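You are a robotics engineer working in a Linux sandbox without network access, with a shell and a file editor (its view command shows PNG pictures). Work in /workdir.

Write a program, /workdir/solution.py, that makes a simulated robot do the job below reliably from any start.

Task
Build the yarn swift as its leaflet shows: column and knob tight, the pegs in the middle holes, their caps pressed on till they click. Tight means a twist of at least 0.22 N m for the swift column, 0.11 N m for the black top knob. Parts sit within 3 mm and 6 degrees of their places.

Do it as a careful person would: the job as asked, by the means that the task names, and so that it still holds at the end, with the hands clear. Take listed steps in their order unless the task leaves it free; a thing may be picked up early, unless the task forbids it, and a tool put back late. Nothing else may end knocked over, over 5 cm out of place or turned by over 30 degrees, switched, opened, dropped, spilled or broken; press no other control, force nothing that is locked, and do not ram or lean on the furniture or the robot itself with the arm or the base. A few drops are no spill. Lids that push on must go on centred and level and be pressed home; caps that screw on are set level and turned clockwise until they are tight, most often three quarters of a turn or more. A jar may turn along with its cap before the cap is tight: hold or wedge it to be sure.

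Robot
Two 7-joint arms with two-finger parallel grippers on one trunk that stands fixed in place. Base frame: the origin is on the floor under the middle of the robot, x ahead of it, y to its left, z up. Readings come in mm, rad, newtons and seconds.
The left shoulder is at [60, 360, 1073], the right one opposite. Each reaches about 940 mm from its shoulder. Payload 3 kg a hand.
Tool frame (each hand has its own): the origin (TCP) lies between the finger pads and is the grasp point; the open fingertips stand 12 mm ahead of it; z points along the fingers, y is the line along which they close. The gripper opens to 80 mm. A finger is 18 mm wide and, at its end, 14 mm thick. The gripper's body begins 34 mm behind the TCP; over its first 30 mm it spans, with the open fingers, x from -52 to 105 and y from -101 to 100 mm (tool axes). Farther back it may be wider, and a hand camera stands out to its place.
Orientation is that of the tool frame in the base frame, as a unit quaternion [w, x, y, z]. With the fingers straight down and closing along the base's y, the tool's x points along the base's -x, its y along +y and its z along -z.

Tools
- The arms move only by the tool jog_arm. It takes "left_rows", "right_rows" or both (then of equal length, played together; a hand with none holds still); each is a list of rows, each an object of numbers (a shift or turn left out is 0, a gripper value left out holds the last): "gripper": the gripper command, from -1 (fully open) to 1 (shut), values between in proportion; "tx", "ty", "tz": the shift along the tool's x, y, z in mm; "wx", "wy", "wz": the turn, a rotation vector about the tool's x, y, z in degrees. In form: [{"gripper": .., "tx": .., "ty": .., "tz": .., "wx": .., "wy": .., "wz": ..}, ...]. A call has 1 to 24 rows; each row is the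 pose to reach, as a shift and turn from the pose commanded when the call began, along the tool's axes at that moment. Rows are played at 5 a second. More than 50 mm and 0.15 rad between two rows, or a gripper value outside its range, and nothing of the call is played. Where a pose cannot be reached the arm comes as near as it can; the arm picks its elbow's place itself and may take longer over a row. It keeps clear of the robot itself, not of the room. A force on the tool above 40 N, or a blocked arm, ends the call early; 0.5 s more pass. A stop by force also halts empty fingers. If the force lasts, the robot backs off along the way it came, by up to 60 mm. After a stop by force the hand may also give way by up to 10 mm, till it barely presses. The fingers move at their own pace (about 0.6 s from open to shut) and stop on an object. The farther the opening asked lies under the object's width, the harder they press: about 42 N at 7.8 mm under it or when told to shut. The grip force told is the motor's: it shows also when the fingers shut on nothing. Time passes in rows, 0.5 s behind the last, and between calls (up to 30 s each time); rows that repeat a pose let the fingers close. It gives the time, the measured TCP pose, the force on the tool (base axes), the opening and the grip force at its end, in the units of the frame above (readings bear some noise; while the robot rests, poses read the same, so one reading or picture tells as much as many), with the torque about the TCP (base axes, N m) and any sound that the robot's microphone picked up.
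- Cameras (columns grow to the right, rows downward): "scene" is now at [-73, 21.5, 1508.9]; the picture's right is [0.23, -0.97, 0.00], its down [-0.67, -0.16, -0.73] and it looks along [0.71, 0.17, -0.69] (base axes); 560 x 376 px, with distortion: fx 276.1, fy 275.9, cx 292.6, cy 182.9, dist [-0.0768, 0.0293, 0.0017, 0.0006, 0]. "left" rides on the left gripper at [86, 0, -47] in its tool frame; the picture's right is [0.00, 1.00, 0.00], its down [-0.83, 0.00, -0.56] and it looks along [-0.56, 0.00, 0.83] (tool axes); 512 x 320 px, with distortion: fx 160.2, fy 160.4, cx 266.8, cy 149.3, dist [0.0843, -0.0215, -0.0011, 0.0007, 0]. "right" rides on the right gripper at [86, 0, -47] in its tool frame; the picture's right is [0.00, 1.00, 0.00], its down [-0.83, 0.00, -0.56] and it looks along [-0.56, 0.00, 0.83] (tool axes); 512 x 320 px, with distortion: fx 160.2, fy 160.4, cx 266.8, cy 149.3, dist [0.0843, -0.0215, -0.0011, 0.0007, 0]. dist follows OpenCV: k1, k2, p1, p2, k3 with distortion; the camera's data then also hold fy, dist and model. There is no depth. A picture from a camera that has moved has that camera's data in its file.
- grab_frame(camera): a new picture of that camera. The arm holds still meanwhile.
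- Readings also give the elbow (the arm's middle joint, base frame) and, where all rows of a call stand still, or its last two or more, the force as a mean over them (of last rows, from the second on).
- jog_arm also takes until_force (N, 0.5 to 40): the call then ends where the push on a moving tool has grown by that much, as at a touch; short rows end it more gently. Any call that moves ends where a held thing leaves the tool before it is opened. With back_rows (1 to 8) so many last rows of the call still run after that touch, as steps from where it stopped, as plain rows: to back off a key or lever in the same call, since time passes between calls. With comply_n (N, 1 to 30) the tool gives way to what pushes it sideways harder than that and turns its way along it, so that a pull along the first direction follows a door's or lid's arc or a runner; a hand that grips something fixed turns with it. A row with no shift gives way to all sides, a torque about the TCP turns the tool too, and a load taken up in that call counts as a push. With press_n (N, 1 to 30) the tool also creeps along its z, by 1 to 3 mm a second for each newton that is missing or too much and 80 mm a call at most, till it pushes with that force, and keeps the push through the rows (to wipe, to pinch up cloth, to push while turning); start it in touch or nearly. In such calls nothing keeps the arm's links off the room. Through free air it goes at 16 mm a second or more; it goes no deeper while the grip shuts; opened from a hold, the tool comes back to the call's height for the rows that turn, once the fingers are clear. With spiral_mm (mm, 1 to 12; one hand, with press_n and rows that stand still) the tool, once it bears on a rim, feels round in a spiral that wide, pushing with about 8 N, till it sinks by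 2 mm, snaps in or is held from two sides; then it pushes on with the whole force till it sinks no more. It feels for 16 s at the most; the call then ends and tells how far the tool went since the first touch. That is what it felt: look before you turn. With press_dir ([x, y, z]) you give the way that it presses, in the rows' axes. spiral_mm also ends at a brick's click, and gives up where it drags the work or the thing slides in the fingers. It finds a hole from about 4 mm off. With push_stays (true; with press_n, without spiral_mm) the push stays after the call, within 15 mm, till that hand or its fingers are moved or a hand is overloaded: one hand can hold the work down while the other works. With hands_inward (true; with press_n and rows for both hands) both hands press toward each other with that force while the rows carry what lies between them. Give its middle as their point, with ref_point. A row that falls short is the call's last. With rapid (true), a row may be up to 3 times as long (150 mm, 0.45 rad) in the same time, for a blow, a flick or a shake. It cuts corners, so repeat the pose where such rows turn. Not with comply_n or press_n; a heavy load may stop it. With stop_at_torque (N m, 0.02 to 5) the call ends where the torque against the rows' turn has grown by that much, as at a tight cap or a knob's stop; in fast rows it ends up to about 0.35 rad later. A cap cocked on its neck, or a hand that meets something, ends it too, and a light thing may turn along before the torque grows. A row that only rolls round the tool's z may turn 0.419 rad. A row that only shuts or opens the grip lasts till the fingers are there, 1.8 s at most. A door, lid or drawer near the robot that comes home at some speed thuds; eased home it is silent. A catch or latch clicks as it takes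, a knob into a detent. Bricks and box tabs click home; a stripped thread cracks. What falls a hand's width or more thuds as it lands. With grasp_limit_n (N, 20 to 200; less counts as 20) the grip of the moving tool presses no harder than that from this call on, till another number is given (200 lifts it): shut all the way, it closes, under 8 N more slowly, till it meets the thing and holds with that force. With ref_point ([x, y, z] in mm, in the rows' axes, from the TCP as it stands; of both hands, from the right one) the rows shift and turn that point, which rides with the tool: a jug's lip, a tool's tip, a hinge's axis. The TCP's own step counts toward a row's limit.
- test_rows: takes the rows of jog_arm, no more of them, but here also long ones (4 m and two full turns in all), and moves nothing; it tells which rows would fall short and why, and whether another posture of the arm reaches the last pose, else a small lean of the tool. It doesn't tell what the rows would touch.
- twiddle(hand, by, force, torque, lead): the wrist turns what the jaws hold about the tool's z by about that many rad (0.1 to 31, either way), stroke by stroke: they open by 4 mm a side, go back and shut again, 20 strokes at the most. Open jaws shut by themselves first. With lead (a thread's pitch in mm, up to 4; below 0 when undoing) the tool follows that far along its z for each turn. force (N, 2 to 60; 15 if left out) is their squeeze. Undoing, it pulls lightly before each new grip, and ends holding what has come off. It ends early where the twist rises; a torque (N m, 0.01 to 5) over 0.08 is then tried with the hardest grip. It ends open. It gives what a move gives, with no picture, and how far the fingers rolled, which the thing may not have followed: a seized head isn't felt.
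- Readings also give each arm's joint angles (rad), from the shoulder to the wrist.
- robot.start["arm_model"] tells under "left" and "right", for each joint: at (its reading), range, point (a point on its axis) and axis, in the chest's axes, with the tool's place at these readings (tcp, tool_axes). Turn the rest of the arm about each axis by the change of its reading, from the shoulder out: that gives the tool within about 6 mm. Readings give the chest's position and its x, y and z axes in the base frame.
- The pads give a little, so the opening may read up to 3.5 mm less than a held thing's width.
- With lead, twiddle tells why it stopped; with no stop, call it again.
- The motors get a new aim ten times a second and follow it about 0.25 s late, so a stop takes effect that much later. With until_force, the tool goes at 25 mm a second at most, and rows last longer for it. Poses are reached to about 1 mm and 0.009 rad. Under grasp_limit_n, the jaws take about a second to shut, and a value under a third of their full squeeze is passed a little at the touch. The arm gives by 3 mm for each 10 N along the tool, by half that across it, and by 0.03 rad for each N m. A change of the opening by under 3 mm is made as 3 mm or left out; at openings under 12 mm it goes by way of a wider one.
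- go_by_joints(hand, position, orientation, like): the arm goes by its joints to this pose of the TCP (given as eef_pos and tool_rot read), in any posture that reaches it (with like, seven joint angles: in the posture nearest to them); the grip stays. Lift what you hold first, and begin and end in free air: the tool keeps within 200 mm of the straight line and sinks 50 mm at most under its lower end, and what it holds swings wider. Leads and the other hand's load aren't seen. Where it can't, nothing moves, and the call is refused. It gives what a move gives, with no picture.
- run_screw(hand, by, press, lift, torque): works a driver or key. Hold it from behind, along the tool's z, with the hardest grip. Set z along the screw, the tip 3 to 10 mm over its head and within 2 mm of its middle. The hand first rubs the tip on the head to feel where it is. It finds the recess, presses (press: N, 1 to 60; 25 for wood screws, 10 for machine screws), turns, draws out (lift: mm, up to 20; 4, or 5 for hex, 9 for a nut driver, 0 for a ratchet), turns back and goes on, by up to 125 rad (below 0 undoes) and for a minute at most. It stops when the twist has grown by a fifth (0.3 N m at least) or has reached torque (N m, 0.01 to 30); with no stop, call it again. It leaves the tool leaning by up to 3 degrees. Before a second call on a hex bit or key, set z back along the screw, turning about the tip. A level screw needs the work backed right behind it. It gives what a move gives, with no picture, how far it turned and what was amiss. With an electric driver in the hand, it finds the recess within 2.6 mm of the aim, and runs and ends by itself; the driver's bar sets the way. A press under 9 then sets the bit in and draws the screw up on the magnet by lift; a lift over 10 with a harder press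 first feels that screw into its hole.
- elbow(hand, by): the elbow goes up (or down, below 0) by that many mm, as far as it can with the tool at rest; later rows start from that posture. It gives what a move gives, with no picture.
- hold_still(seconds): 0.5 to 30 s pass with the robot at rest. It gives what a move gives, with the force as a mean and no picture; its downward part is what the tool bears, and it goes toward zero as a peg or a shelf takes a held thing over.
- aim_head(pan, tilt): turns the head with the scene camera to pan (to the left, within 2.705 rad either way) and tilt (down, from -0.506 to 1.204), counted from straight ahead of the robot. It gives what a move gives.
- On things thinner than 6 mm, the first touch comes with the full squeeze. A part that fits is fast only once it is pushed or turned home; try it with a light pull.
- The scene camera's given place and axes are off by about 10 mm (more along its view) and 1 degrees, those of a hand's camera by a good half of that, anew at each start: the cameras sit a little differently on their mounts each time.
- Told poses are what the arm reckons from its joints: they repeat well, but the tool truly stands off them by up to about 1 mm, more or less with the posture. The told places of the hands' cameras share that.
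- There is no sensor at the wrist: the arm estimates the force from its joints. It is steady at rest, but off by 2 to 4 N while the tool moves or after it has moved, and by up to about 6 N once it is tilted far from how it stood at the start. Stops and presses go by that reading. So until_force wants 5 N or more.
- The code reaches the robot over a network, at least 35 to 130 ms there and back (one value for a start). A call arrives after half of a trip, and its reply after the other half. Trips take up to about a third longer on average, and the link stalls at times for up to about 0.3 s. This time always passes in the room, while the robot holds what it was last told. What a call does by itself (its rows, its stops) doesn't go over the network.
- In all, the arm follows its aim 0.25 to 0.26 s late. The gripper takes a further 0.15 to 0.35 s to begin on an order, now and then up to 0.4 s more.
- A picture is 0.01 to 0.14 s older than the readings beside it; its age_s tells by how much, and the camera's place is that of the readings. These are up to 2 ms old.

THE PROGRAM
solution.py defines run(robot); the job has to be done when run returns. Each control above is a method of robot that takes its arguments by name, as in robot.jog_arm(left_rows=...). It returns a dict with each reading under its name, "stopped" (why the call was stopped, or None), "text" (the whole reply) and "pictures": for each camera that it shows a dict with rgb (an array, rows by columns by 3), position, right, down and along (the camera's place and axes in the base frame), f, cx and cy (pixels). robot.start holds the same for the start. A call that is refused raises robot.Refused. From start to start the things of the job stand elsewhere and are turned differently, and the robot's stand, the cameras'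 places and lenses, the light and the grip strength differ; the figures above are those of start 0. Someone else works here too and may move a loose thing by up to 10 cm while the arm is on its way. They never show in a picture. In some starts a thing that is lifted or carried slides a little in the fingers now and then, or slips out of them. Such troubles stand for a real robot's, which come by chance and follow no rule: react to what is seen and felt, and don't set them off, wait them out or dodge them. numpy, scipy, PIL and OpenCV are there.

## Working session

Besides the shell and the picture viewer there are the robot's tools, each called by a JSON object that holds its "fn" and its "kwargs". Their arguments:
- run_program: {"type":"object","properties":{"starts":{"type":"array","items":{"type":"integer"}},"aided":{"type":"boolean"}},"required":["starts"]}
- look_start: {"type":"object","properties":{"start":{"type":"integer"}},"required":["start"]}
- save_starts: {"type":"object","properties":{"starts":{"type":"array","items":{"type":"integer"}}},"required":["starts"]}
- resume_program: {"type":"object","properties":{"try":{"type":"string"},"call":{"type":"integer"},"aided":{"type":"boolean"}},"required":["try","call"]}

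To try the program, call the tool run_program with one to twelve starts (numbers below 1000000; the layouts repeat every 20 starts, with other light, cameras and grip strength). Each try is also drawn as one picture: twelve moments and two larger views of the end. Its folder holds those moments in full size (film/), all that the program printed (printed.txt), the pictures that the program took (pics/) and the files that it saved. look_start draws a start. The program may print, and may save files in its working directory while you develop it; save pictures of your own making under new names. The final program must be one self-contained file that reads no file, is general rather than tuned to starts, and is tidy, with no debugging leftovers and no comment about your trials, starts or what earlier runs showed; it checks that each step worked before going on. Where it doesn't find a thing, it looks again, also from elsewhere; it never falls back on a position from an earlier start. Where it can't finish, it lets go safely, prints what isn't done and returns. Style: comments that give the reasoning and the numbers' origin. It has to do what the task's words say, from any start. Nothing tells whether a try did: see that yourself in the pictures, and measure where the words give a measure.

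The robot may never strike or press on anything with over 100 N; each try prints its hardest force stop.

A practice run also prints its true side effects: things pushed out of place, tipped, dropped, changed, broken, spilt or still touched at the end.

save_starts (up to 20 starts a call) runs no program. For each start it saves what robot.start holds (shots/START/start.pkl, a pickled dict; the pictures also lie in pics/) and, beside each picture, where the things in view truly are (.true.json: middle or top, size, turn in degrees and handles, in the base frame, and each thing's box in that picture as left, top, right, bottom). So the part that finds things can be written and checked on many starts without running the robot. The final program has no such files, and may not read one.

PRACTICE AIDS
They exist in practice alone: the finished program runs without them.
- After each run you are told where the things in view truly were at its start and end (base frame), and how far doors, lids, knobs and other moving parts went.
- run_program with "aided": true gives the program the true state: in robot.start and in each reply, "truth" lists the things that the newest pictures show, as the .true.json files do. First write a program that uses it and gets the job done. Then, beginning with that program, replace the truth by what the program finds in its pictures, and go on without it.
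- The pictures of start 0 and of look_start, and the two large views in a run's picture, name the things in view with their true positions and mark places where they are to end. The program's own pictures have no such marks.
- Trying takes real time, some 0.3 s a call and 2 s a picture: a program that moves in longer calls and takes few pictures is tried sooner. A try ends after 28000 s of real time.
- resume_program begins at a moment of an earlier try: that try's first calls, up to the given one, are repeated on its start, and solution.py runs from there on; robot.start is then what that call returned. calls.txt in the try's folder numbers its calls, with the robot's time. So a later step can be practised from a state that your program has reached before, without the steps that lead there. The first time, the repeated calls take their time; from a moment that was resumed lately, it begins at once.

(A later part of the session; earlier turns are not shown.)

{"fn": "run_program", "kwargs": {"starts": [162,168,171,172,174,175,176,177,178,179], "aided": true}}

```text
start 162: the program ran to its end; ended at 807 s after 483 calls; force stops 2, the hardest at 40 N; side effects: none; picture: runs/036_start162/film.png
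truly, at the start (base frame, mm): studded swift foot middle [818.0, 260.0, 762.0], turned -110.0 degrees; cross foot middle [695.0, 108.0, 756.0], turned -97.0 degrees; white bearing ring middle [650.0, 331.0, 748.0], turned 20.0 degrees; brass washer middle [626.0, 130.0, 747.0], turned 121.0 degrees; pale swift arm middle [729.0, 461.0, 755.0], turned 2.0 degrees; dark swift arm middle [765.0, 410.0, 755.0], turned 0.0 degrees; skein peg middle [627.0, -49.0, 791.0], turned -94.0 degrees; skein peg middle [669.0, -52.0, 791.0], turned -94.0 degrees; skein peg middle [711.0, -55.0, 791.0], turned -94.0 degrees; skein peg middle [753.0, -58.0, 791.0], turned -94.0 degrees; swift column middle [867.0, 70.0, 785.0], turned -131.0 degrees; black top knob middle [909.0, -101.0, 757.0], turned -96.0 degrees; green peg cap middle [604.0, -136.0, 754.0], turned -177.0 degrees; green peg cap middle [784.0, -106.0, 754.0], turned -113.0 degrees; green peg cap middle [856.0, -137.0, 754.0], turned 0.0 degrees; green peg cap middle [771.0, 2.0, 754.0], turned 2.0 degrees
truly, at the end (base frame, mm): studded swift foot middle [756.0, 202.0, 762.0], turned -57.0 degrees; cross foot middle [756.0, 202.0, 756.0], turned 33.0 degrees; white bearing ring middle [650.0, 331.0, 748.0], turned 20.0 degrees; brass washer middle [637.0, 411.0, 747.0], turned 120.0 degrees; pale swift arm middle [836.0, 418.0, 755.0], turned 17.0 degrees; dark swift arm middle [583.0, 229.0, 755.0], turned 90.0 degrees; skein peg middle [627.0, -49.0, 791.0], turned -94.0 degrees; skein peg middle [669.0, -52.0, 791.0], turned -94.0 degrees; skein peg middle [711.0, -55.0, 791.0], turned -94.0 degrees; skein peg middle [753.0, -58.0, 791.0], turned -94.0 degrees; swift column middle [756.0, 202.0, 807.0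], turned 134.0 degrees; black top knob middle [674.0, -128.0, 757.0], turned -21.0 degrees; green peg cap middle [604.0, -136.0, 754.0], turned -177.0 degrees; green peg cap middle [784.0, -106.0, 754.0], turned -113.0 degrees; green peg cap middle [609.0, 11.0, 754.0], turned -59.0 degrees; green peg cap middle [749.0, 34.0, 754.0], turned 31.0 degrees

start 168: the program ran to its end; ended at 1015 s after 536 calls; force stops 0; side effects: none; picture: runs/036_start168/film.png
truly, at the start (base frame, mm): studded swift foot middle [760.0, 73.0, 762.0], turned -138.0 degrees; cross foot middle [634.0, -41.0, 756.0], turned -46.0 degrees; white bearing ring middle [674.0, 153.0, 748.0], turned 137.0 degrees; brass washer middle [634.0, 190.0, 747.0], turned -159.0 degrees; pale swift arm middle [867.0, 212.0, 755.0], turned -46.0 degrees; dark swift arm middle [930.0, 266.0, 755.0], turned -34.0 degrees; skein peg middle [503.0, -9.0, 791.0], turned -130.0 degrees; skein peg middle [535.0, -36.0, 791.0], turned -130.0 degrees; skein peg middle [568.0, -63.0, 791.0], turned -130.0 degrees; skein peg middle [600.0, -90.0, 791.0], turned -130.0 degrees; swift column middle [717.0, -261.0, 785.0], turned -154.0 degrees; black top knob middle [542.0, -167.0, 757.0], turned 67.0 degrees; green peg cap middle [582.0, 104.0, 754.0], turned 91.0 degrees; green peg cap middle [430.0, -3.0, 754.0], turned -164.0 degrees; green peg cap middle [754.0, -22.0, 754.0], turned -10.0 degrees; green peg cap middle [660.0, -165.0, 754.0], turned 19.0 degrees
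truly, at the end (base frame, mm): studded swift foot middle [646.0, 74.0, 762.0], turned -75.0 degrees; cross foot middle [646.0, 74.0, 756.0], turned -165.0 degrees; white bearing ring middle [674.0, 154.0, 748.0], turned 138.0 degrees; brass washer middle [742.0, 185.0, 747.0], turned -159.0 degrees; pale swift arm middle [827.0, 213.0, 755.0], turned -31.0 degrees; dark swift arm middle [930.0, 266.0, 755.0], turned -34.0 degrees; skein peg middle [503.0, -9.0, 791.0], turned -130.0 degrees; skein peg middle [535.0, -36.0, 791.0], turned -130.0 degrees; skein peg middle [568.0, -63.0, 791.0], turned -130.0 degrees; skein peg middle [600.0, -90.0, 791.0], turned -130.0 degrees; swift column middle [646.0, 74.0, 807.0], turned -171.0 degrees; black top knob middle [542.0, -167.0, 757.0], turned 67.0 degrees; green peg cap middle [446.0, -56.0, 754.0], turned 120.0 degrees; green peg cap middle [430.0, -3.0, 754.0], turned -164.0 degrees; green peg cap middle [602.0, -185.0, 754.0], turned 124.0 degrees; green peg cap middle [660.0, -165.0, 754.0], turned 19.0 degrees

start 171: the program ran to its end; ended at 594 s after 286 calls; force stops 0; side effects: none; picture: runs/036_start171/film.png
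truly, at the start (base frame, mm): studded swift foot middle [646.0, 178.0, 762.0], turned -122.0 degrees; cross foot middle [611.0, -29.0, 756.0], turned -47.0 degrees; white bearing ring middle [786.0, 57.0, 748.0], turned -150.0 degrees; brass washer middle [765.0, -2.0, 747.0], turned -57.0 degrees; pale swift arm middle [846.0, 211.0, 755.0], turned -48.0 degrees; dark swift arm middle [911.0, 268.0, 755.0], turned -53.0 degrees; skein peg middle [503.0, -1.0, 791.0], turned -137.0 degrees; skein peg middle [532.0, -32.0, 791.0], turned -137.0 degrees; skein peg middle [561.0, -62.0, 791.0], turned -137.0 degrees; skein peg middle [589.0, -93.0, 791.0], turned -137.0 degrees; swift column middle [725.0, -275.0, 785.0], turned 138.0 degrees; black top knob middle [667.0, -232.0, 757.0], turned -127.0 degrees; green peg cap middle [443.0, -48.0, 754.0], turned 149.0 degrees; green peg cap middle [483.0, -108.0, 754.0], turned -108.0 degrees; green peg cap middle [693.0, 63.0, 754.0], turned -157.0 degrees; green peg cap middle [567.0, -170.0, 754.0], turned -128.0 degrees
truly, at the end (base frame, mm): studded swift foot middle [685.0, 141.0, 762.0], turned -90.0 degrees; cross foot middle [685.0, 141.0, 756.0], turned 180.0 degrees; white bearing ring middle [755.0, 198.0, 748.0], turned -150.0 degrees; brass washer middle [629.0, -183.0, 747.0], turned -56.0 degrees; pale swift arm middle [826.0, 212.0, 755.0], turned -48.0 degrees; dark swift arm middle [911.0, 268.0, 755.0], turned -53.0 degrees; skein peg middle [503.0, -1.0, 791.0], turned -137.0 degrees; skein peg middle [532.0, -32.0, 791.0], turned -137.0 degrees; skein peg middle [561.0, -62.0, 791.0], turned -137.0 degrees; skein peg middle [589.0, -93.0, 791.0], turned -137.0 degrees; swift column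 middle [725.0, -275.0, 785.0], turned 138.0 degrees; black top knob middle [667.0, -232.0, 757.0], turned -127.0 degrees; green peg cap middle [443.0, -48.0, 754.0], turned 149.0 degrees; green peg cap middle [483.0, -108.0, 754.0], turned -108.0 degrees; green peg cap middle [657.0, -128.0, 754.0], turned -169.0 degrees; green peg cap middle [567.0, -170.0, 754.0], turned -128.0 degrees

start 172: the program ran to its end; ended at 804 s after 454 calls; force stops 0; side effects: none; picture: runs/036_start172/film.png
truly, at the start (base frame, mm): studded swift foot middle [687.0, 10.0, 762.0], turned -99.0 degrees; cross foot middle [660.0, -149.0, 756.0], turned -2.0 degrees; white bearing ring middle [565.0, 24.0, 748.0], turned 41.0 degrees; brass washer middle [747.0, 319.0, 747.0], turned 146.0 degrees; pale swift arm middle [714.0, 199.0, 755.0], turned 6.0 degrees; dark swift arm middle [706.0, 264.0, 755.0], turned 2.0 degrees; skein peg middle [582.0, -207.0, 791.0], turned -90.0 degrees; skein peg middle [624.0, -207.0, 791.0], turned -90.0 degrees; skein peg middle [666.0, -207.0, 791.0], turned -90.0 degrees; skein peg middle [708.0, -207.0, 791.0], turned -90.0 degrees; swift column middle [718.0, -282.0, 785.0], turned -78.0 degrees; black top knob middle [761.0, -82.0, 757.0], turned -76.0 degrees; green peg cap middle [554.0, -277.0, 754.0], turned -9.0 degrees; green peg cap middle [615.0, -264.0, 754.0], turned -74.0 degrees; green peg cap middle [845.0, -85.0, 754.0], turned 19.0 degrees; green peg cap middle [846.0, -227.0, 754.0], turned -161.0 degrees
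truly, at the end (base frame, mm): studded swift foot middle [689.0, 34.0, 762.0], turned -33.0 degrees; cross foot middle [689.0, 34.0, 756.0], turned -123.0 degrees; white bearing ring middle [565.0, 24.0, 748.0], turned 41.0 degrees; brass washer middle [747.0, 319.0, 747.0], turned 146.0 degrees; pale swift arm middle [685.0, 184.0, 755.0], turned 6.0 degrees; dark swift arm middle [685.0, 245.0, 755.0], turned 2.0 degrees; skein peg middle [582.0, -207.0, 791.0], turned -90.0 degrees; skein peg middle [624.0, -207.0, 791.0], turned -90.0 degrees; skein peg middle [666.0, -207.0, 791.0], turned -90.0 degrees; skein peg middle [708.0, -207.0, 791.0], turned -90.0 degrees; swift column middle [689.0, 34.0, 807.0], turned -168.0 degrees; black top knob middle [785.0, -235.0, 757.0], turned -77.0 degrees; green peg cap middle [554.0, -277.0, 754.0], turned -9.0 degrees; green peg cap middle [615.0, -264.0, 754.0], turned -74.0 degrees; green peg cap middle [826.0, -275.0, 754.0], turned 65.0 degrees; green peg cap middle [546.0, -35.0, 754.0], turned -161.0 degrees

start 174: the program ran to its end; ended at 650 s after 319 calls; force stops 0; side effects: none; picture: runs/036_start174/film.png
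truly, at the start (base frame, mm): studded swift foot middle [740.0, 38.0, 762.0], turned 159.0 degrees; cross foot middle [563.0, 99.0, 756.0], turned 96.0 degrees; white bearing ring middle [784.0, 264.0, 748.0], turned 57.0 degrees; brass washer middle [590.0, 260.0, 747.0], turned 78.0 degrees; pale swift arm middle [707.0, 343.0, 755.0], turned 1.0 degrees; dark swift arm middle [799.0, 437.0, 755.0], turned -175.0 degrees; skein peg middle [582.0, -57.0, 791.0], turned -90.0 degrees; skein peg middle [624.0, -57.0, 791.0], turned -90.0 degrees; skein peg middle [666.0, -57.0, 791.0], turned -90.0 degrees; skein peg middle [708.0, -57.0, 791.0], turned -90.0 degrees; swift column middle [818.0, 134.0, 785.0], turned -105.0 degrees; black top knob middle [729.0, -135.0, 757.0], turned 91.0 degrees; green peg cap middle [569.0, -120.0, 754.0], turned 160.0 degrees; green peg cap middle [640.0, -139.0, 754.0], turned 4.0 degrees; green peg cap middle [843.0, -108.0, 754.0], turned 130.0 degrees; green peg cap middle [777.0, -88.0, 754.0], turned 61.0 degrees
truly, at the end (base frame, mm): studded swift foot middle [698.0, 126.0, 762.0], turned 60.0 degrees; cross foot middle [699.0, 127.0, 763.0], turned 150.0 degrees; white bearing ring middle [784.0, 264.0, 748.0], turned 57.0 degrees; brass washer middle [625.0, 275.0, 747.0], turned 78.0 degrees; pale swift arm middle [707.0, 343.0, 755.0], turned 1.0 degrees; dark swift arm middle [785.0, 414.0, 755.0], turned -175.0 degrees; skein peg middle [582.0, -57.0, 791.0], turned -90.0 degrees; skein peg middle [624.0, -57.0, 791.0], turned -90.0 degrees; skein peg middle [666.0, -57.0, 791.0], turned -90.0 degrees; skein peg middle [708.0, -57.0, 791.0], turned -90.0 degrees; swift column middle [818.0, 134.0, 785.0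], turned -105.0 degrees; black top knob middle [729.0, -135.0, 757.0], turned 91.0 degrees; green peg cap middle [569.0, -120.0, 754.0], turned 160.0 degrees; green peg cap middle [640.0, -139.0, 754.0], turned 4.0 degrees; green peg cap middle [887.0, -63.0, 754.0], turned 101.0 degrees; green peg cap middle [777.0, -88.0, 754.0], turned 61.0 degrees

start 175: the program ran to its end; ended at 773 s after 438 calls; force stops 0; side effects: none; picture: runs/036_start175/film.png
truly, at the start (base frame, mm): studded swift foot middle [709.0, 37.0, 762.0], turned 2.0 degrees; cross foot middle [666.0, -102.0, 756.0], turned -2.0 degrees; white bearing ring middle [640.0, 115.0, 748.0], turned -145.0 degrees; brass washer middle [727.0, 174.0, 747.0], turned -138.0 degrees; pale swift arm middle [690.0, 227.0, 755.0], turned 3.0 degrees; dark swift arm middle [693.0, 326.0, 755.0], turned 7.0 degrees; skein peg middle [577.0, -161.0, 791.0], turned -90.0 degrees; skein peg middle [619.0, -161.0, 791.0], turned -90.0 degrees; skein peg middle [661.0, -161.0, 791.0], turned -90.0 degrees; skein peg middle [703.0, -161.0, 791.0], turned -90.0 degrees; swift column middle [830.0, -125.0, 785.0], turned -118.0 degrees; black top knob middle [787.0, -32.0, 757.0], turned -39.0 degrees; green peg cap middle [573.0, -238.0, 754.0], turned 30.0 degrees; green peg cap middle [633.0, -220.0, 754.0], turned -116.0 degrees; green peg cap middle [835.0, -202.0, 754.0], turned 55.0 degrees; green peg cap middle [821.0, -252.0, 754.0], turned -121.0 degrees
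truly, at the end (base frame, mm): studded swift foot middle [704.0, -17.0, 762.0], turned -45.0 degrees; cross foot middle [703.0, -17.0, 756.0], turned 45.0 degrees; white bearing ring middle [640.0, 115.0, 748.0], turned -145.0 degrees; brass washer middle [727.0, 174.0, 747.0], turned -138.0 degrees; pale swift arm middle [690.0, 227.0, 755.0], turned 3.0 degrees; dark swift arm middle [704.0, 295.0, 755.0], turned 7.0 degrees; skein peg middle [577.0, -161.0, 791.0], turned -90.0 degrees; skein peg middle [619.0, -161.0, 791.0], turned -90.0 degrees; skein peg middle [661.0, -161.0, 791.0], turned -90.0 degrees; skein peg middle [703.0, -161.0, 791.0], turned -90.0 degrees; swift column middle [704.0, -17.0, 807.0], turned 154.0 degrees; black top knob middle [564.0, 155.0, 757.0], turned -39.0 degrees; green peg cap middle [573.0, -238.0, 754.0], turned 30.0 degrees; green peg cap middle [633.0, -220.0, 754.0], turned -116.0 degrees; green peg cap middle [835.0, -202.0, 754.0], turned 55.0 degrees; green peg cap middle [821.0, -252.0, 754.0], turned -121.0 degrees

start 176: the program ran to its end; ended at 809 s after 460 calls; force stops 0; side effects: none; picture: runs/036_start176/film.png
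truly, at the start (base frame, mm): studded swift foot middle [782.0, 66.0, 762.0], turned 110.0 degrees; cross foot middle [734.0, -96.0, 756.0], turned -3.0 degrees; white bearing ring middle [646.0, 135.0, 748.0], turned -92.0 degrees; brass washer middle [626.0, 70.0, 747.0], turned -140.0 degrees; pale swift arm middle [700.0, 260.0, 755.0], turned 1.0 degrees; dark swift arm middle [722.0, 319.0, 755.0], turned -3.0 degrees; skein peg middle [595.0, -165.0, 791.0], turned -89.0 degrees; skein peg middle [637.0, -164.0, 791.0], turned -89.0 degrees; skein peg middle [679.0, -163.0, 791.0], turned -89.0 degrees; skein peg middle [721.0, -162.0, 791.0], turned -89.0 degrees; swift column middle [780.0, -180.0, 785.0], turned -125.0 degrees; black top knob middle [851.0, -158.0, 757.0], turned 86.0 degrees; green peg cap middle [570.0, 34.0, 754.0], turned 0.0 degrees; green peg cap middle [640.0, -212.0, 754.0], turned -95.0 degrees; green peg cap middle [718.0, -222.0, 754.0], turned -31.0 degrees; green peg cap middle [903.0, -198.0, 754.0], turned 144.0 degrees
truly, at the end (base frame, mm): studded swift foot middle [657.0, 24.0, 762.0], turned 30.0 degrees; cross foot middle [656.0, 24.0, 756.0], turned 120.0 degrees; white bearing ring middle [646.0, 135.0, 748.0], turned -92.0 degrees; brass washer middle [645.0, 194.0, 747.0], turned -144.0 degrees; pale swift arm middle [700.0, 260.0, 755.0], turned 1.0 degrees; dark swift arm middle [722.0, 319.0, 755.0], turned -3.0 degrees; skein peg middle [595.0, -165.0, 791.0], turned -89.0 degrees; skein peg middle [637.0, -164.0, 791.0], turned -89.0 degrees; skein peg middle [679.0, -163.0, 791.0], turned -89.0 degrees; skein peg middle [721.0, -162.0, 791.0], turned -89.0 degrees; swift column middle [657.0,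 24.0, 807.0], turned 122.0 degrees; black top knob middle [826.0, -224.0, 757.0], turned 102.0 degrees; green peg cap middle [545.0, -125.0, 754.0], turned -1.0 degrees; green peg cap middle [640.0, -212.0, 754.0], turned -95.0 degrees; green peg cap middle [718.0, -222.0, 754.0], turned -31.0 degrees; green peg cap middle [566.0, -226.0, 754.0], turned 128.0 degrees

start 177: the program ran to its end; ended at 797 s after 456 calls; force stops 0; side effects: none; picture: runs/036_start177/film.png
truly, at the start (base frame, mm): studded swift foot middle [707.0, 197.0, 762.0], turned -84.0 degrees; cross foot middle [746.0, 2.0, 756.0], turned -2.0 degrees; white bearing ring middle [617.0, 265.0, 748.0], turned -137.0 degrees; brass washer middle [593.0, 163.0, 747.0], turned -119.0 degrees; pale swift arm middle [715.0, 350.0, 755.0], turned 0.0 degrees; dark swift arm middle [697.0, 438.0, 755.0], turned -3.0 degrees; skein peg middle [602.0, -59.0, 791.0], turned -89.0 degrees; skein peg middle [644.0, -58.0, 791.0], turned -89.0 degrees; skein peg middle [686.0, -57.0, 791.0], turned -89.0 degrees; skein peg middle [728.0, -57.0, 791.0], turned -89.0 degrees; swift column middle [823.0, 94.0, 785.0], turned 46.0 degrees; black top knob middle [908.0, -109.0, 757.0], turned -25.0 degrees; green peg cap middle [567.0, 43.0, 754.0], turned -74.0 degrees; green peg cap middle [703.0, -135.0, 754.0], turned -88.0 degrees; green peg cap middle [771.0, 279.0, 754.0], turned -137.0 degrees; green peg cap middle [844.0, -131.0, 754.0], turned 154.0 degrees
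truly, at the end (base frame, mm): studded swift foot middle [702.0, 187.0, 762.0], turned -16.0 degrees; cross foot middle [701.0, 186.0, 756.0], turned -106.0 degrees; white bearing ring middle [617.0, 265.0, 748.0], turned -137.0 degrees; brass washer middle [544.0, 95.0, 747.0], turned -119.0 degrees; pale swift arm middle [715.0, 350.0, 755.0], turned 0.0 degrees; dark swift arm middle [697.0, 438.0, 755.0], turned -3.0 degrees; skein peg middle [602.0, -59.0, 791.0], turned -89.0 degrees; skein peg middle [644.0, -58.0, 791.0], turned -89.0 degrees; skein peg middle [686.0, -57.0, 791.0], turned -89.0 degrees; skein peg middle [728.0, -57.0, 791.0], turned -89.0 degrees; swift column middle [702.0, 187.0, 807.0], turned -73.0 degrees; black top knob middle [565.0, -124.0, 757.0], turned 36.0 degrees; green peg cap middle [567.0, 43.0, 754.0], turned -74.0 degrees; green peg cap middle [703.0, -135.0, 754.0], turned -88.0 degrees; green peg cap middle [545.0, 395.0, 754.0], turned 163.0 degrees; green peg cap middle [805.0, -124.0, 754.0], turned 154.0 degrees

start 178: the program ran to its end; ended at 764 s after 443 calls; force stops 0; side effects: none; picture: runs/036_start178/film.png
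truly, at the start (base frame, mm): studded swift foot middle [654.0, 139.0, 762.0], turned 124.0 degrees; cross foot middle [709.0, -37.0, 756.0], turned -11.0 degrees; white bearing ring middle [818.0, 212.0, 748.0], turned 150.0 degrees; brass washer middle [522.0, 193.0, 747.0], turned 45.0 degrees; pale swift arm middle [692.0, 311.0, 755.0], turned 1.0 degrees; dark swift arm middle [703.0, 381.0, 755.0], turned -6.0 degrees; skein peg middle [583.0, -115.0, 791.0], turned -88.0 degrees; skein peg middle [625.0, -113.0, 791.0], turned -88.0 degrees; skein peg middle [667.0, -112.0, 791.0], turned -88.0 degrees; skein peg middle [709.0, -110.0, 791.0], turned -88.0 degrees; swift column middle [929.0, -133.0, 785.0], turned -164.0 degrees; black top knob middle [771.0, 86.0, 757.0], turned -176.0 degrees; green peg cap middle [530.0, 24.0, 754.0], turned 171.0 degrees; green peg cap middle [662.0, -182.0, 754.0], turned -76.0 degrees; green peg cap middle [818.0, -173.0, 754.0], turned -44.0 degrees; green peg cap middle [743.0, -198.0, 754.0], turned 33.0 degrees
truly, at the end (base frame, mm): studded swift foot middle [658.0, 137.0, 762.0], turned 90.0 degrees; cross foot middle [658.0, 137.0, 756.0], turned 180.0 degrees; white bearing ring middle [818.0, 212.0, 748.0], turned 150.0 degrees; brass washer middle [764.0, 245.0, 747.0], turned 45.0 degrees; pale swift arm middle [692.0, 311.0, 755.0], turned 1.0 degrees; dark swift arm middle [703.0, 381.0, 755.0], turned -6.0 degrees; skein peg middle [583.0, -115.0, 791.0], turned -88.0 degrees; skein peg middle [625.0, -113.0, 791.0], turned -88.0 degrees; skein peg middle [667.0, -112.0, 791.0], turned -88.0 degrees; skein peg middle [709.0, -110.0, 791.0], turned -88.0 degrees; swift column middle [658.0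, 137.0, 807.0], turned 60.0 degrees; black top knob middle [545.0, -35.0, 757.0], turned -176.0 degrees; green peg cap middle [530.0, 24.0, 754.0], turned 171.0 degrees; green peg cap middle [662.0, -182.0, 754.0], turned -76.0 degrees; green peg cap middle [585.0, -174.0, 754.0], turned -136.0 degrees; green peg cap middle [743.0, -198.0, 754.0], turned 33.0 degrees

start 179: the program ran to its end; ended at 760 s after 456 calls; force stops 0; side effects: none; picture: runs/036_start179/film.png
truly, at the start (base frame, mm): studded swift foot middle [581.0, 241.0, 762.0], turned -80.0 degrees; cross foot middle [600.0, 80.0, 756.0], turned -1.0 degrees; white bearing ring middle [687.0, 142.0, 748.0], turned 165.0 degrees; brass washer middle [509.0, 293.0, 747.0], turned 59.0 degrees; pale swift arm middle [613.0, 399.0, 755.0], turned 3.0 degrees; dark swift arm middle [716.0, 488.0, 755.0], turned -8.0 degrees; skein peg middle [528.0, -16.0, 791.0], turned -86.0 degrees; skein peg middle [570.0, -13.0, 791.0], turned -86.0 degrees; skein peg middle [612.0, -9.0, 791.0], turned -86.0 degrees; skein peg middle [654.0, -6.0, 791.0], turned -86.0 degrees; swift column middle [855.0, -49.0, 785.0], turned -2.0 degrees; black top knob middle [788.0, -68.0, 757.0], turned -92.0 degrees; green peg cap middle [448.0, 220.0, 754.0], turned -57.0 degrees; green peg cap middle [563.0, -82.0, 754.0], turned -55.0 degrees; green peg cap middle [727.0, 13.0, 754.0], turned -152.0 degrees; green peg cap middle [731.0, -35.0, 754.0], turned -100.0 degrees
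truly, at the end (base frame, mm): studded swift foot middle [558.0, 216.0, 762.0], turned -30.0 degrees; cross foot middle [558.0, 216.0, 756.0], turned -120.0 degrees; white bearing ring middle [687.0, 142.0, 748.0], turned 165.0 degrees; brass washer middle [505.0, 385.0, 747.0], turned 59.0 degrees; pale swift arm middle [605.0, 404.0, 755.0], turned -27.0 degrees; dark swift arm middle [744.0, 485.0, 755.0], turned 6.0 degrees; skein peg middle [528.0, -16.0, 791.0], turned -86.0 degrees; skein peg middle [570.0, -13.0, 791.0], turned -86.0 degrees; skein peg middle [612.0, -9.0, 791.0], turned -86.0 degrees; skein peg middle [654.0, -6.0, 791.0], turned -86.0 degrees; swift column middle [558.0, 216.0, 807.0], turned -16.0 degrees; black top knob middle [788.0, -68.0, 757.0], turned -92.0 degrees; green peg cap middle [464.0, -54.0, 754.0], turned -58.0 degrees; green peg cap middle [563.0, -82.0, 754.0], turned -55.0 degrees; green peg cap middle [727.0, 13.0, 754.0], turned -152.0 degrees; green peg cap middle [731.0, -35.0, 754.0], turned -100.0 degrees
```

```bash
cd /workdir; cat > dev/sum.sh <<'E'
for d in /workdir/runs/$1_start*; do echo "== ${d##*/}"; grep -E "TROUBLE|END|Error|DROP|Not done|is built|seek|${2:-xxxx}" $d/out.txt | cut -c1-${3:-170} | uniq | head -${4:-14}; done
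E
sh dev/sum.sh 036 xxx 150 5; grep -vE "refit|swift |load " runs/036_start172/out.txt | tail -42 | head -30| cut -c1-200
```

```text
== 036_start162
#311 TROUBLE Refused('the rows must be a list of 1 to 24 entries') @ ['finish', 'screw_home', '<genexpr>', 'tighten_column', 'roll', 'send', 'f', 'cal
#330 TROUBLE Trouble('the left hand was stopped: stopped in row 14: the force on the tool passed its limit at 40 N (the readings are from after the st
#360 TROUBLE Refused('the rows must be a list of 1 to 24 entries') @ ['finish', 'screw_home', '<genexpr>', 'tighten_column', 'roll', 'send', 'f', 'cal
#391 TROUBLE Refused('the rows must be a list of 1 to 24 entries') @ ['finish', 'screw_home', '<genexpr>', 'tighten_column', 'roll', 'send', 'f', 'cal
#410 TROUBLE Trouble('the left hand was stopped: stopped in row 14: the force on the tool passed its limit at 40 N (the readings are from after the st
== 036_start168
#176 TROUBLE Trouble('the left hand was stopped: stopped in row 7: the held thing left the tool; ') @ ['make', 'mount', 'set_down', 'go', 'move']
   #202 seek studded foot -> ('studd d[1.1 -0.6 4.2] y0.2 t9/10', '[94.8 304.4 13.0]', 'fallen', False, '0.75*0.70/581')
   #249 seek studded foot -> ('studd d[0.3 0.1 0.0] y0.4', '[130.4 270.3 11.0]', '', False, '0.71*0.72/554')
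#373 TROUBLE Refused('the rows must be a list of 1 to 24 entries') @ ['finish', 'screw_home', '<genexpr>', 'tighten_column', 'roll', 'send', 'f', 'cal
#404 TROUBLE Refused('the rows must be a list of 1 to 24 entries') @ ['finish', 'screw_home', '<genexpr>', 'tighten_column', 'roll', 'send', 'f', 'cal
== 036_start171
#53 TROUBLE Trouble('no clear way for the right hand') @ ['make', 'carry', 'take', 'grasp', 'go', 'route']
#69 TROUBLE Trouble('no clear way for the right hand') @ ['make', 'carry', 'take', 'grasp', 'go', 'route']
#217 TROUBLE Trouble('no clear way for the right hand') @ ['make', 'carry', 'take', 'grasp', 'go', 'route']
#233 TROUBLE Trouble('no clear way for the right hand') @ ['make', 'carry', 'take', 'grasp', 'go', 'route']
#250 TROUBLE Trouble('no clear way for the right hand') @ ['make', 'carry', 'take', 'grasp', 'go', 'route']
== 036_start172
#125 TROUBLE Trouble("the studded foot doesn't show where it should be") @ ['make', 'mount', 'take', 'grasp', 'refit']
   #151 seek studded foot -> ('studd d[-0.9 -0.2 0.0] y0.5', '[232.6 357.3 11.0]', '', False, '0.78*0.68/554')
#288 TROUBLE Refused('the rows must be a list of 1 to 24 entries') @ ['finish', 'screw_home', '<genexpr>', 'tighten_column', 'roll', 'send', 'f', 'cal
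#318 TROUBLE Refused('the rows must be a list of 1 to 24 entries') @ ['finish', 'screw_home', '<genexpr>', 'tighten_column', 'roll', 'send', 'f', 'cal
#349 TROUBLE Refused('the rows must be a list of 1 to 24 entries') @ ['finish', 'screw_home', '<genexpr>', 'tighten_column', 'roll', 'send', 'f', 'cal
== 036_start174
#93 TROUBLE Trouble('the right hand was stopped: stopped in row 5: the held thing left the tool; ') @ ['make', 'carry', 'set_down', 'go', 'move']
   #120 seek green cap -> ('green d[-0.9 0.8 0.0]', '[371.5 113.3 9.0]', '', False, '0.66*0.93/142')
#175 TROUBLE Trouble("the cross foot doesn't go flush") @ ['finish', 'press_flush']
#204 TROUBLE Trouble("the cross foot doesn't go flush") @ ['finish', 'press_flush']
#230 TROUBLE Trouble("the cross foot doesn't go flush") @ ['finish', 'press_flush']
== 036_start175
#239 TROUBLE Refused('the rows must be a list of 1 to 24 entries') @ ['finish', 'screw_home', '<genexpr>', 'tighten_column', 'roll', 'send', 'f', 'cal
#271 TROUBLE Refused('the rows must be a list of 1 to 24 entries') @ ['finish', 'screw_home', '<genexpr>', 'tighten_column', 'roll', 'send', 'f', 'cal
#302 TROUBLE Refused('the rows must be a list of 1 to 24 entries') @ ['finish', 'screw_home', '<genexpr>', 'tighten_column', 'roll', 'send', 'f', 'cal
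#333 TROUBLE Refused('the rows must be a list of 1 to 24 entries') @ ['finish', 'screw_home', '<genexpr>', 'tighten_column', 'roll', 'send', 'f', 'cal
#364 TROUBLE Refused('the rows must be a list of 1 to 24 entries') @ ['finish', 'screw_home', '<genexpr>', 'tighten_column', 'roll', 'send', 'f', 'cal
== 036_start176
#199 TROUBLE Trouble('the right hand fell short by 3 mm') @ ['make', 'mount', 'insert', 'feel_in', 'move']
#300 TROUBLE Refused('the rows must be a list of 1 to 24 entries') @ ['finish', 'screw_home', '<genexpr>', 'tighten_column', 'roll', 'send', 'f', 'cal
#329 TROUBLE Refused('the rows must be a list of 1 to 24 entries') @ ['finish', 'screw_home', '<genexpr>', 'tighten_column', 'roll', 'send', 'f', 'cal
#360 TROUBLE Refused('the rows must be a list of 1 to 24 entries') @ ['finish', 'screw_home', '<genexpr>', 'tighten_column', 'roll', 'send', 'f', 'cal
#390 TROUBLE Refused('the rows must be a list of 1 to 24 entries') @ ['finish', 'screw_home', '<genexpr>', 'tighten_column', 'roll', 'send', 'f', 'cal
== 036_start177
#265 TROUBLE Refused('the rows must be a list of 1 to 24 entries') @ ['finish', 'screw_home', '<genexpr>', 'tighten_column', 'roll', 'send', 'f', 'cal
#295 TROUBLE Refused('the rows must be a list of 1 to 24 entries') @ ['finish', 'screw_home', '<genexpr>', 'tighten_column', 'roll', 'send', 'f', 'cal
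#325 TROUBLE Refused('the rows must be a list of 1 to 24 entries') @ ['finish', 'screw_home', '<genexpr>', 'tighten_column', 'roll', 'send', 'f', 'cal
#354 TROUBLE Refused('the rows must be a list of 1 to 24 entries') @ ['finish', 'screw_home', '<genexpr>', 'tighten_column', 'roll', 'send', 'f', 'cal
#384 TROUBLE Refused('the rows must be a list of 1 to 24 entries') @ ['finish', 'screw_home', '<genexpr>', 'tighten_column', 'roll', 'send', 'f', 'cal
== 036_start178
#244 TROUBLE Refused('the rows must be a list of 1 to 24 entries') @ ['finish', 'screw_home', '<genexpr>', 'tighten_column', 'roll', 'send', 'f', 'cal
#275 TROUBLE Refused('the rows must be a list of 1 to 24 entries') @ ['finish', 'screw_home', '<genexpr>', 'tighten_column', 'roll', 'send', 'f', 'cal
#307 TROUBLE Refused('the rows must be a list of 1 to 24 entries') @ ['finish', 'screw_home', '<genexpr>', 'tighten_column', 'roll', 'send', 'f', 'cal
#338 TROUBLE Refused('the rows must be a list of 1 to 24 entries') @ ['finish', 'screw_home', '<genexpr>', 'tighten_column', 'roll', 'send', 'f', 'cal
#369 TROUBLE Refused('the rows must be a list of 1 to 24 entries') @ ['finish', 'screw_home', '<genexpr>', 'tighten_column', 'roll', 'send', 'f', 'cal
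== 036_start179
#265 TROUBLE Refused('the rows must be a list of 1 to 24 entries') @ ['finish', 'screw_home', '<genexpr>', 'tighten_column', 'roll', 'send', 'f', 'cal
#296 TROUBLE Refused('the rows must be a list of 1 to 24 entries') @ ['finish', 'screw_home', '<genexpr>', 'tighten_column', 'roll', 'send', 'f', 'cal
#324 TROUBLE Refused('the rows must be a list of 1 to 24 entries') @ ['finish', 'screw_home', '<genexpr>', 'tighten_column', 'roll', 'send', 'f', 'cal
#355 TROUBLE Refused('the rows must be a list of 1 to 24 entries') @ ['finish', 'screw_home', '<genexpr>', 'tighten_column', 'roll', 'send', 'f', 'cal
#385 TROUBLE Refused('the rows must be a list of 1 to 24 entries') @ ['finish', 'screw_home', '<genexpr>', 'tighten_column', 'roll', 'send', 'f', 'cal
           ~~~~~~~~~~~~^^
Refused: the rows must be a list of 1 to 24 entries

Trouble: the rows must be a list of 1 to 24 entries.
   #430 stock; missing [] | tilted: []
#430 t=774 finish column
     glide z 67.7 lag 1.2 F[1.1 0.1 0.4] op 43.7 
     glide z 67.6 lag 3.6 F[-1.0 1.4 5.1] op 43.7 
     glide z 67.6 lag 6.1 F[-0.5 0.5 9.7] op 43.7 
     glide z 67.6 lag 8.6 F[-2.3 1.7 13.0] op 43.7 
     glide z 67.4 lag 10.9 F[-4.9 2.9 18.7] op 43.7 
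     glide z 67.4 lag 13.4 F[-6.9 3.5 22.3] op 43.7 
     glide z 67.4 lag 15.6 F[-6.5 3.9 25.3] op 43.7 
     glide z 67.5 lag 16.9 F[-8.9 5.6 29.1] op 43.7 
     pressed True [-8.9 5.6 29.1] z 67.5 
#444 TROUBLE Refused('the rows must be a list of 1 to 24 entries') @ ['finish', 'screw_home', '<genexpr>', 'tighten_column', 'roll', 'send', 'f', 'call', '_answer']
^^^^^^^^^^^^^^^^^^^^^^
  File "/workdir/dev/sol.py", line 1046, in roll
    self.send([{"wz": angle / DEG * k / count, "tz": advance * k / count}
    ~~~~~~~~~^^^^^^^^^^^^^^^^^^^^^^^^^^^^^^^^^^^^^^^^^^^^^^^^^^^^^^^^^^^^
               for k in range(1, count + 1)])
               ^^^^^^^^^^^^^^^^^^^^^^^^^^^^^^
  File "/workdir/dev/drive.py", line 40, in g
    out=f(s,*a,**k)
  File "/workdir/dev/sol.py", line 984, in send
    self.read(self.robot.jog_arm(**{self.name + "_rows": rows}, **options))
              ~~~~~~~~~~~~~~~~~~^^^^^^^^^^^^^^^^^^^^^^^^^^^^^^^^^^^^^^^^^^
```

```bash
cd /workdir; wc -l src/*.py dev/src/*.py 2>/dev/null; ls dev; ls runs | tail -15
```

```text
   108 src/a_head.py
   182 src/b_parts.py
   134 src/c_view.py
   190 src/d_fit.py
    58 src/e_table.py
   197 src/f_find.py
   232 src/g_arm.py
   173 src/h_room.py
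   408 src/i_plan.py
   109 src/j_swift.py
   169 src/k_survey.py
   244 src/l_skills.py
   211 src/m_build.py
   194 src/n_run.py
  2609 total
__pycache__
build.sh
cal.pkl
cal0.py
cal6.pkl
col.pkl
cols.pkl
corners.pkl
corners.py
drive.py
ed.py
ev.pkl
far.py
lay.py
lay0.pkl
lay1.pkl
lay10.pkl
lay11.pkl
lay12.pkl
lay13.pkl
lay14.pkl
lay15.pkl
lay16.pkl
lay17.pkl
lay18.pkl
lay19.pkl
lay2.pkl
lay3.pkl
lay4.pkl
lay5.pkl
lay6.pkl
lay7.pkl
lay8.pkl
lay9.pkl
lint.py
loads.pkl
logv.py
m2.py
m3.py
meas.py
mont.py
nb.py
nb2.py
o.sh
pl.sh
plan_all.py
reach.py
rec.py
sol.py
src_035
sum.sh
t.py
t1.py
t2.py
t3.py
t4.py
t5.py
t6.py
t7.py
t_all.py
t_b2.py
t_bench.py
t_cal.py
t_col.py
t_col2.py
t_col3.py
t_col4.py
t_dbg.py
t_far.py
t_far2.py
t_find.py
t_hold.py
t_lean.py
t_loads.py
t_nb.py
t_plan.py
t_prof.py
t_room.py
t_run.py
t_sv.py
t_table.py
t_why.py
truth.py
v0.py
vt.py
x2.py
xlib.py
035_start166
035_start167
035_start169
035_start170
035_start173
036_start162
036_start168
036_start171
036_start172
036_start174
036_start175
036_start176
036_start177
036_start178
036_start179
```

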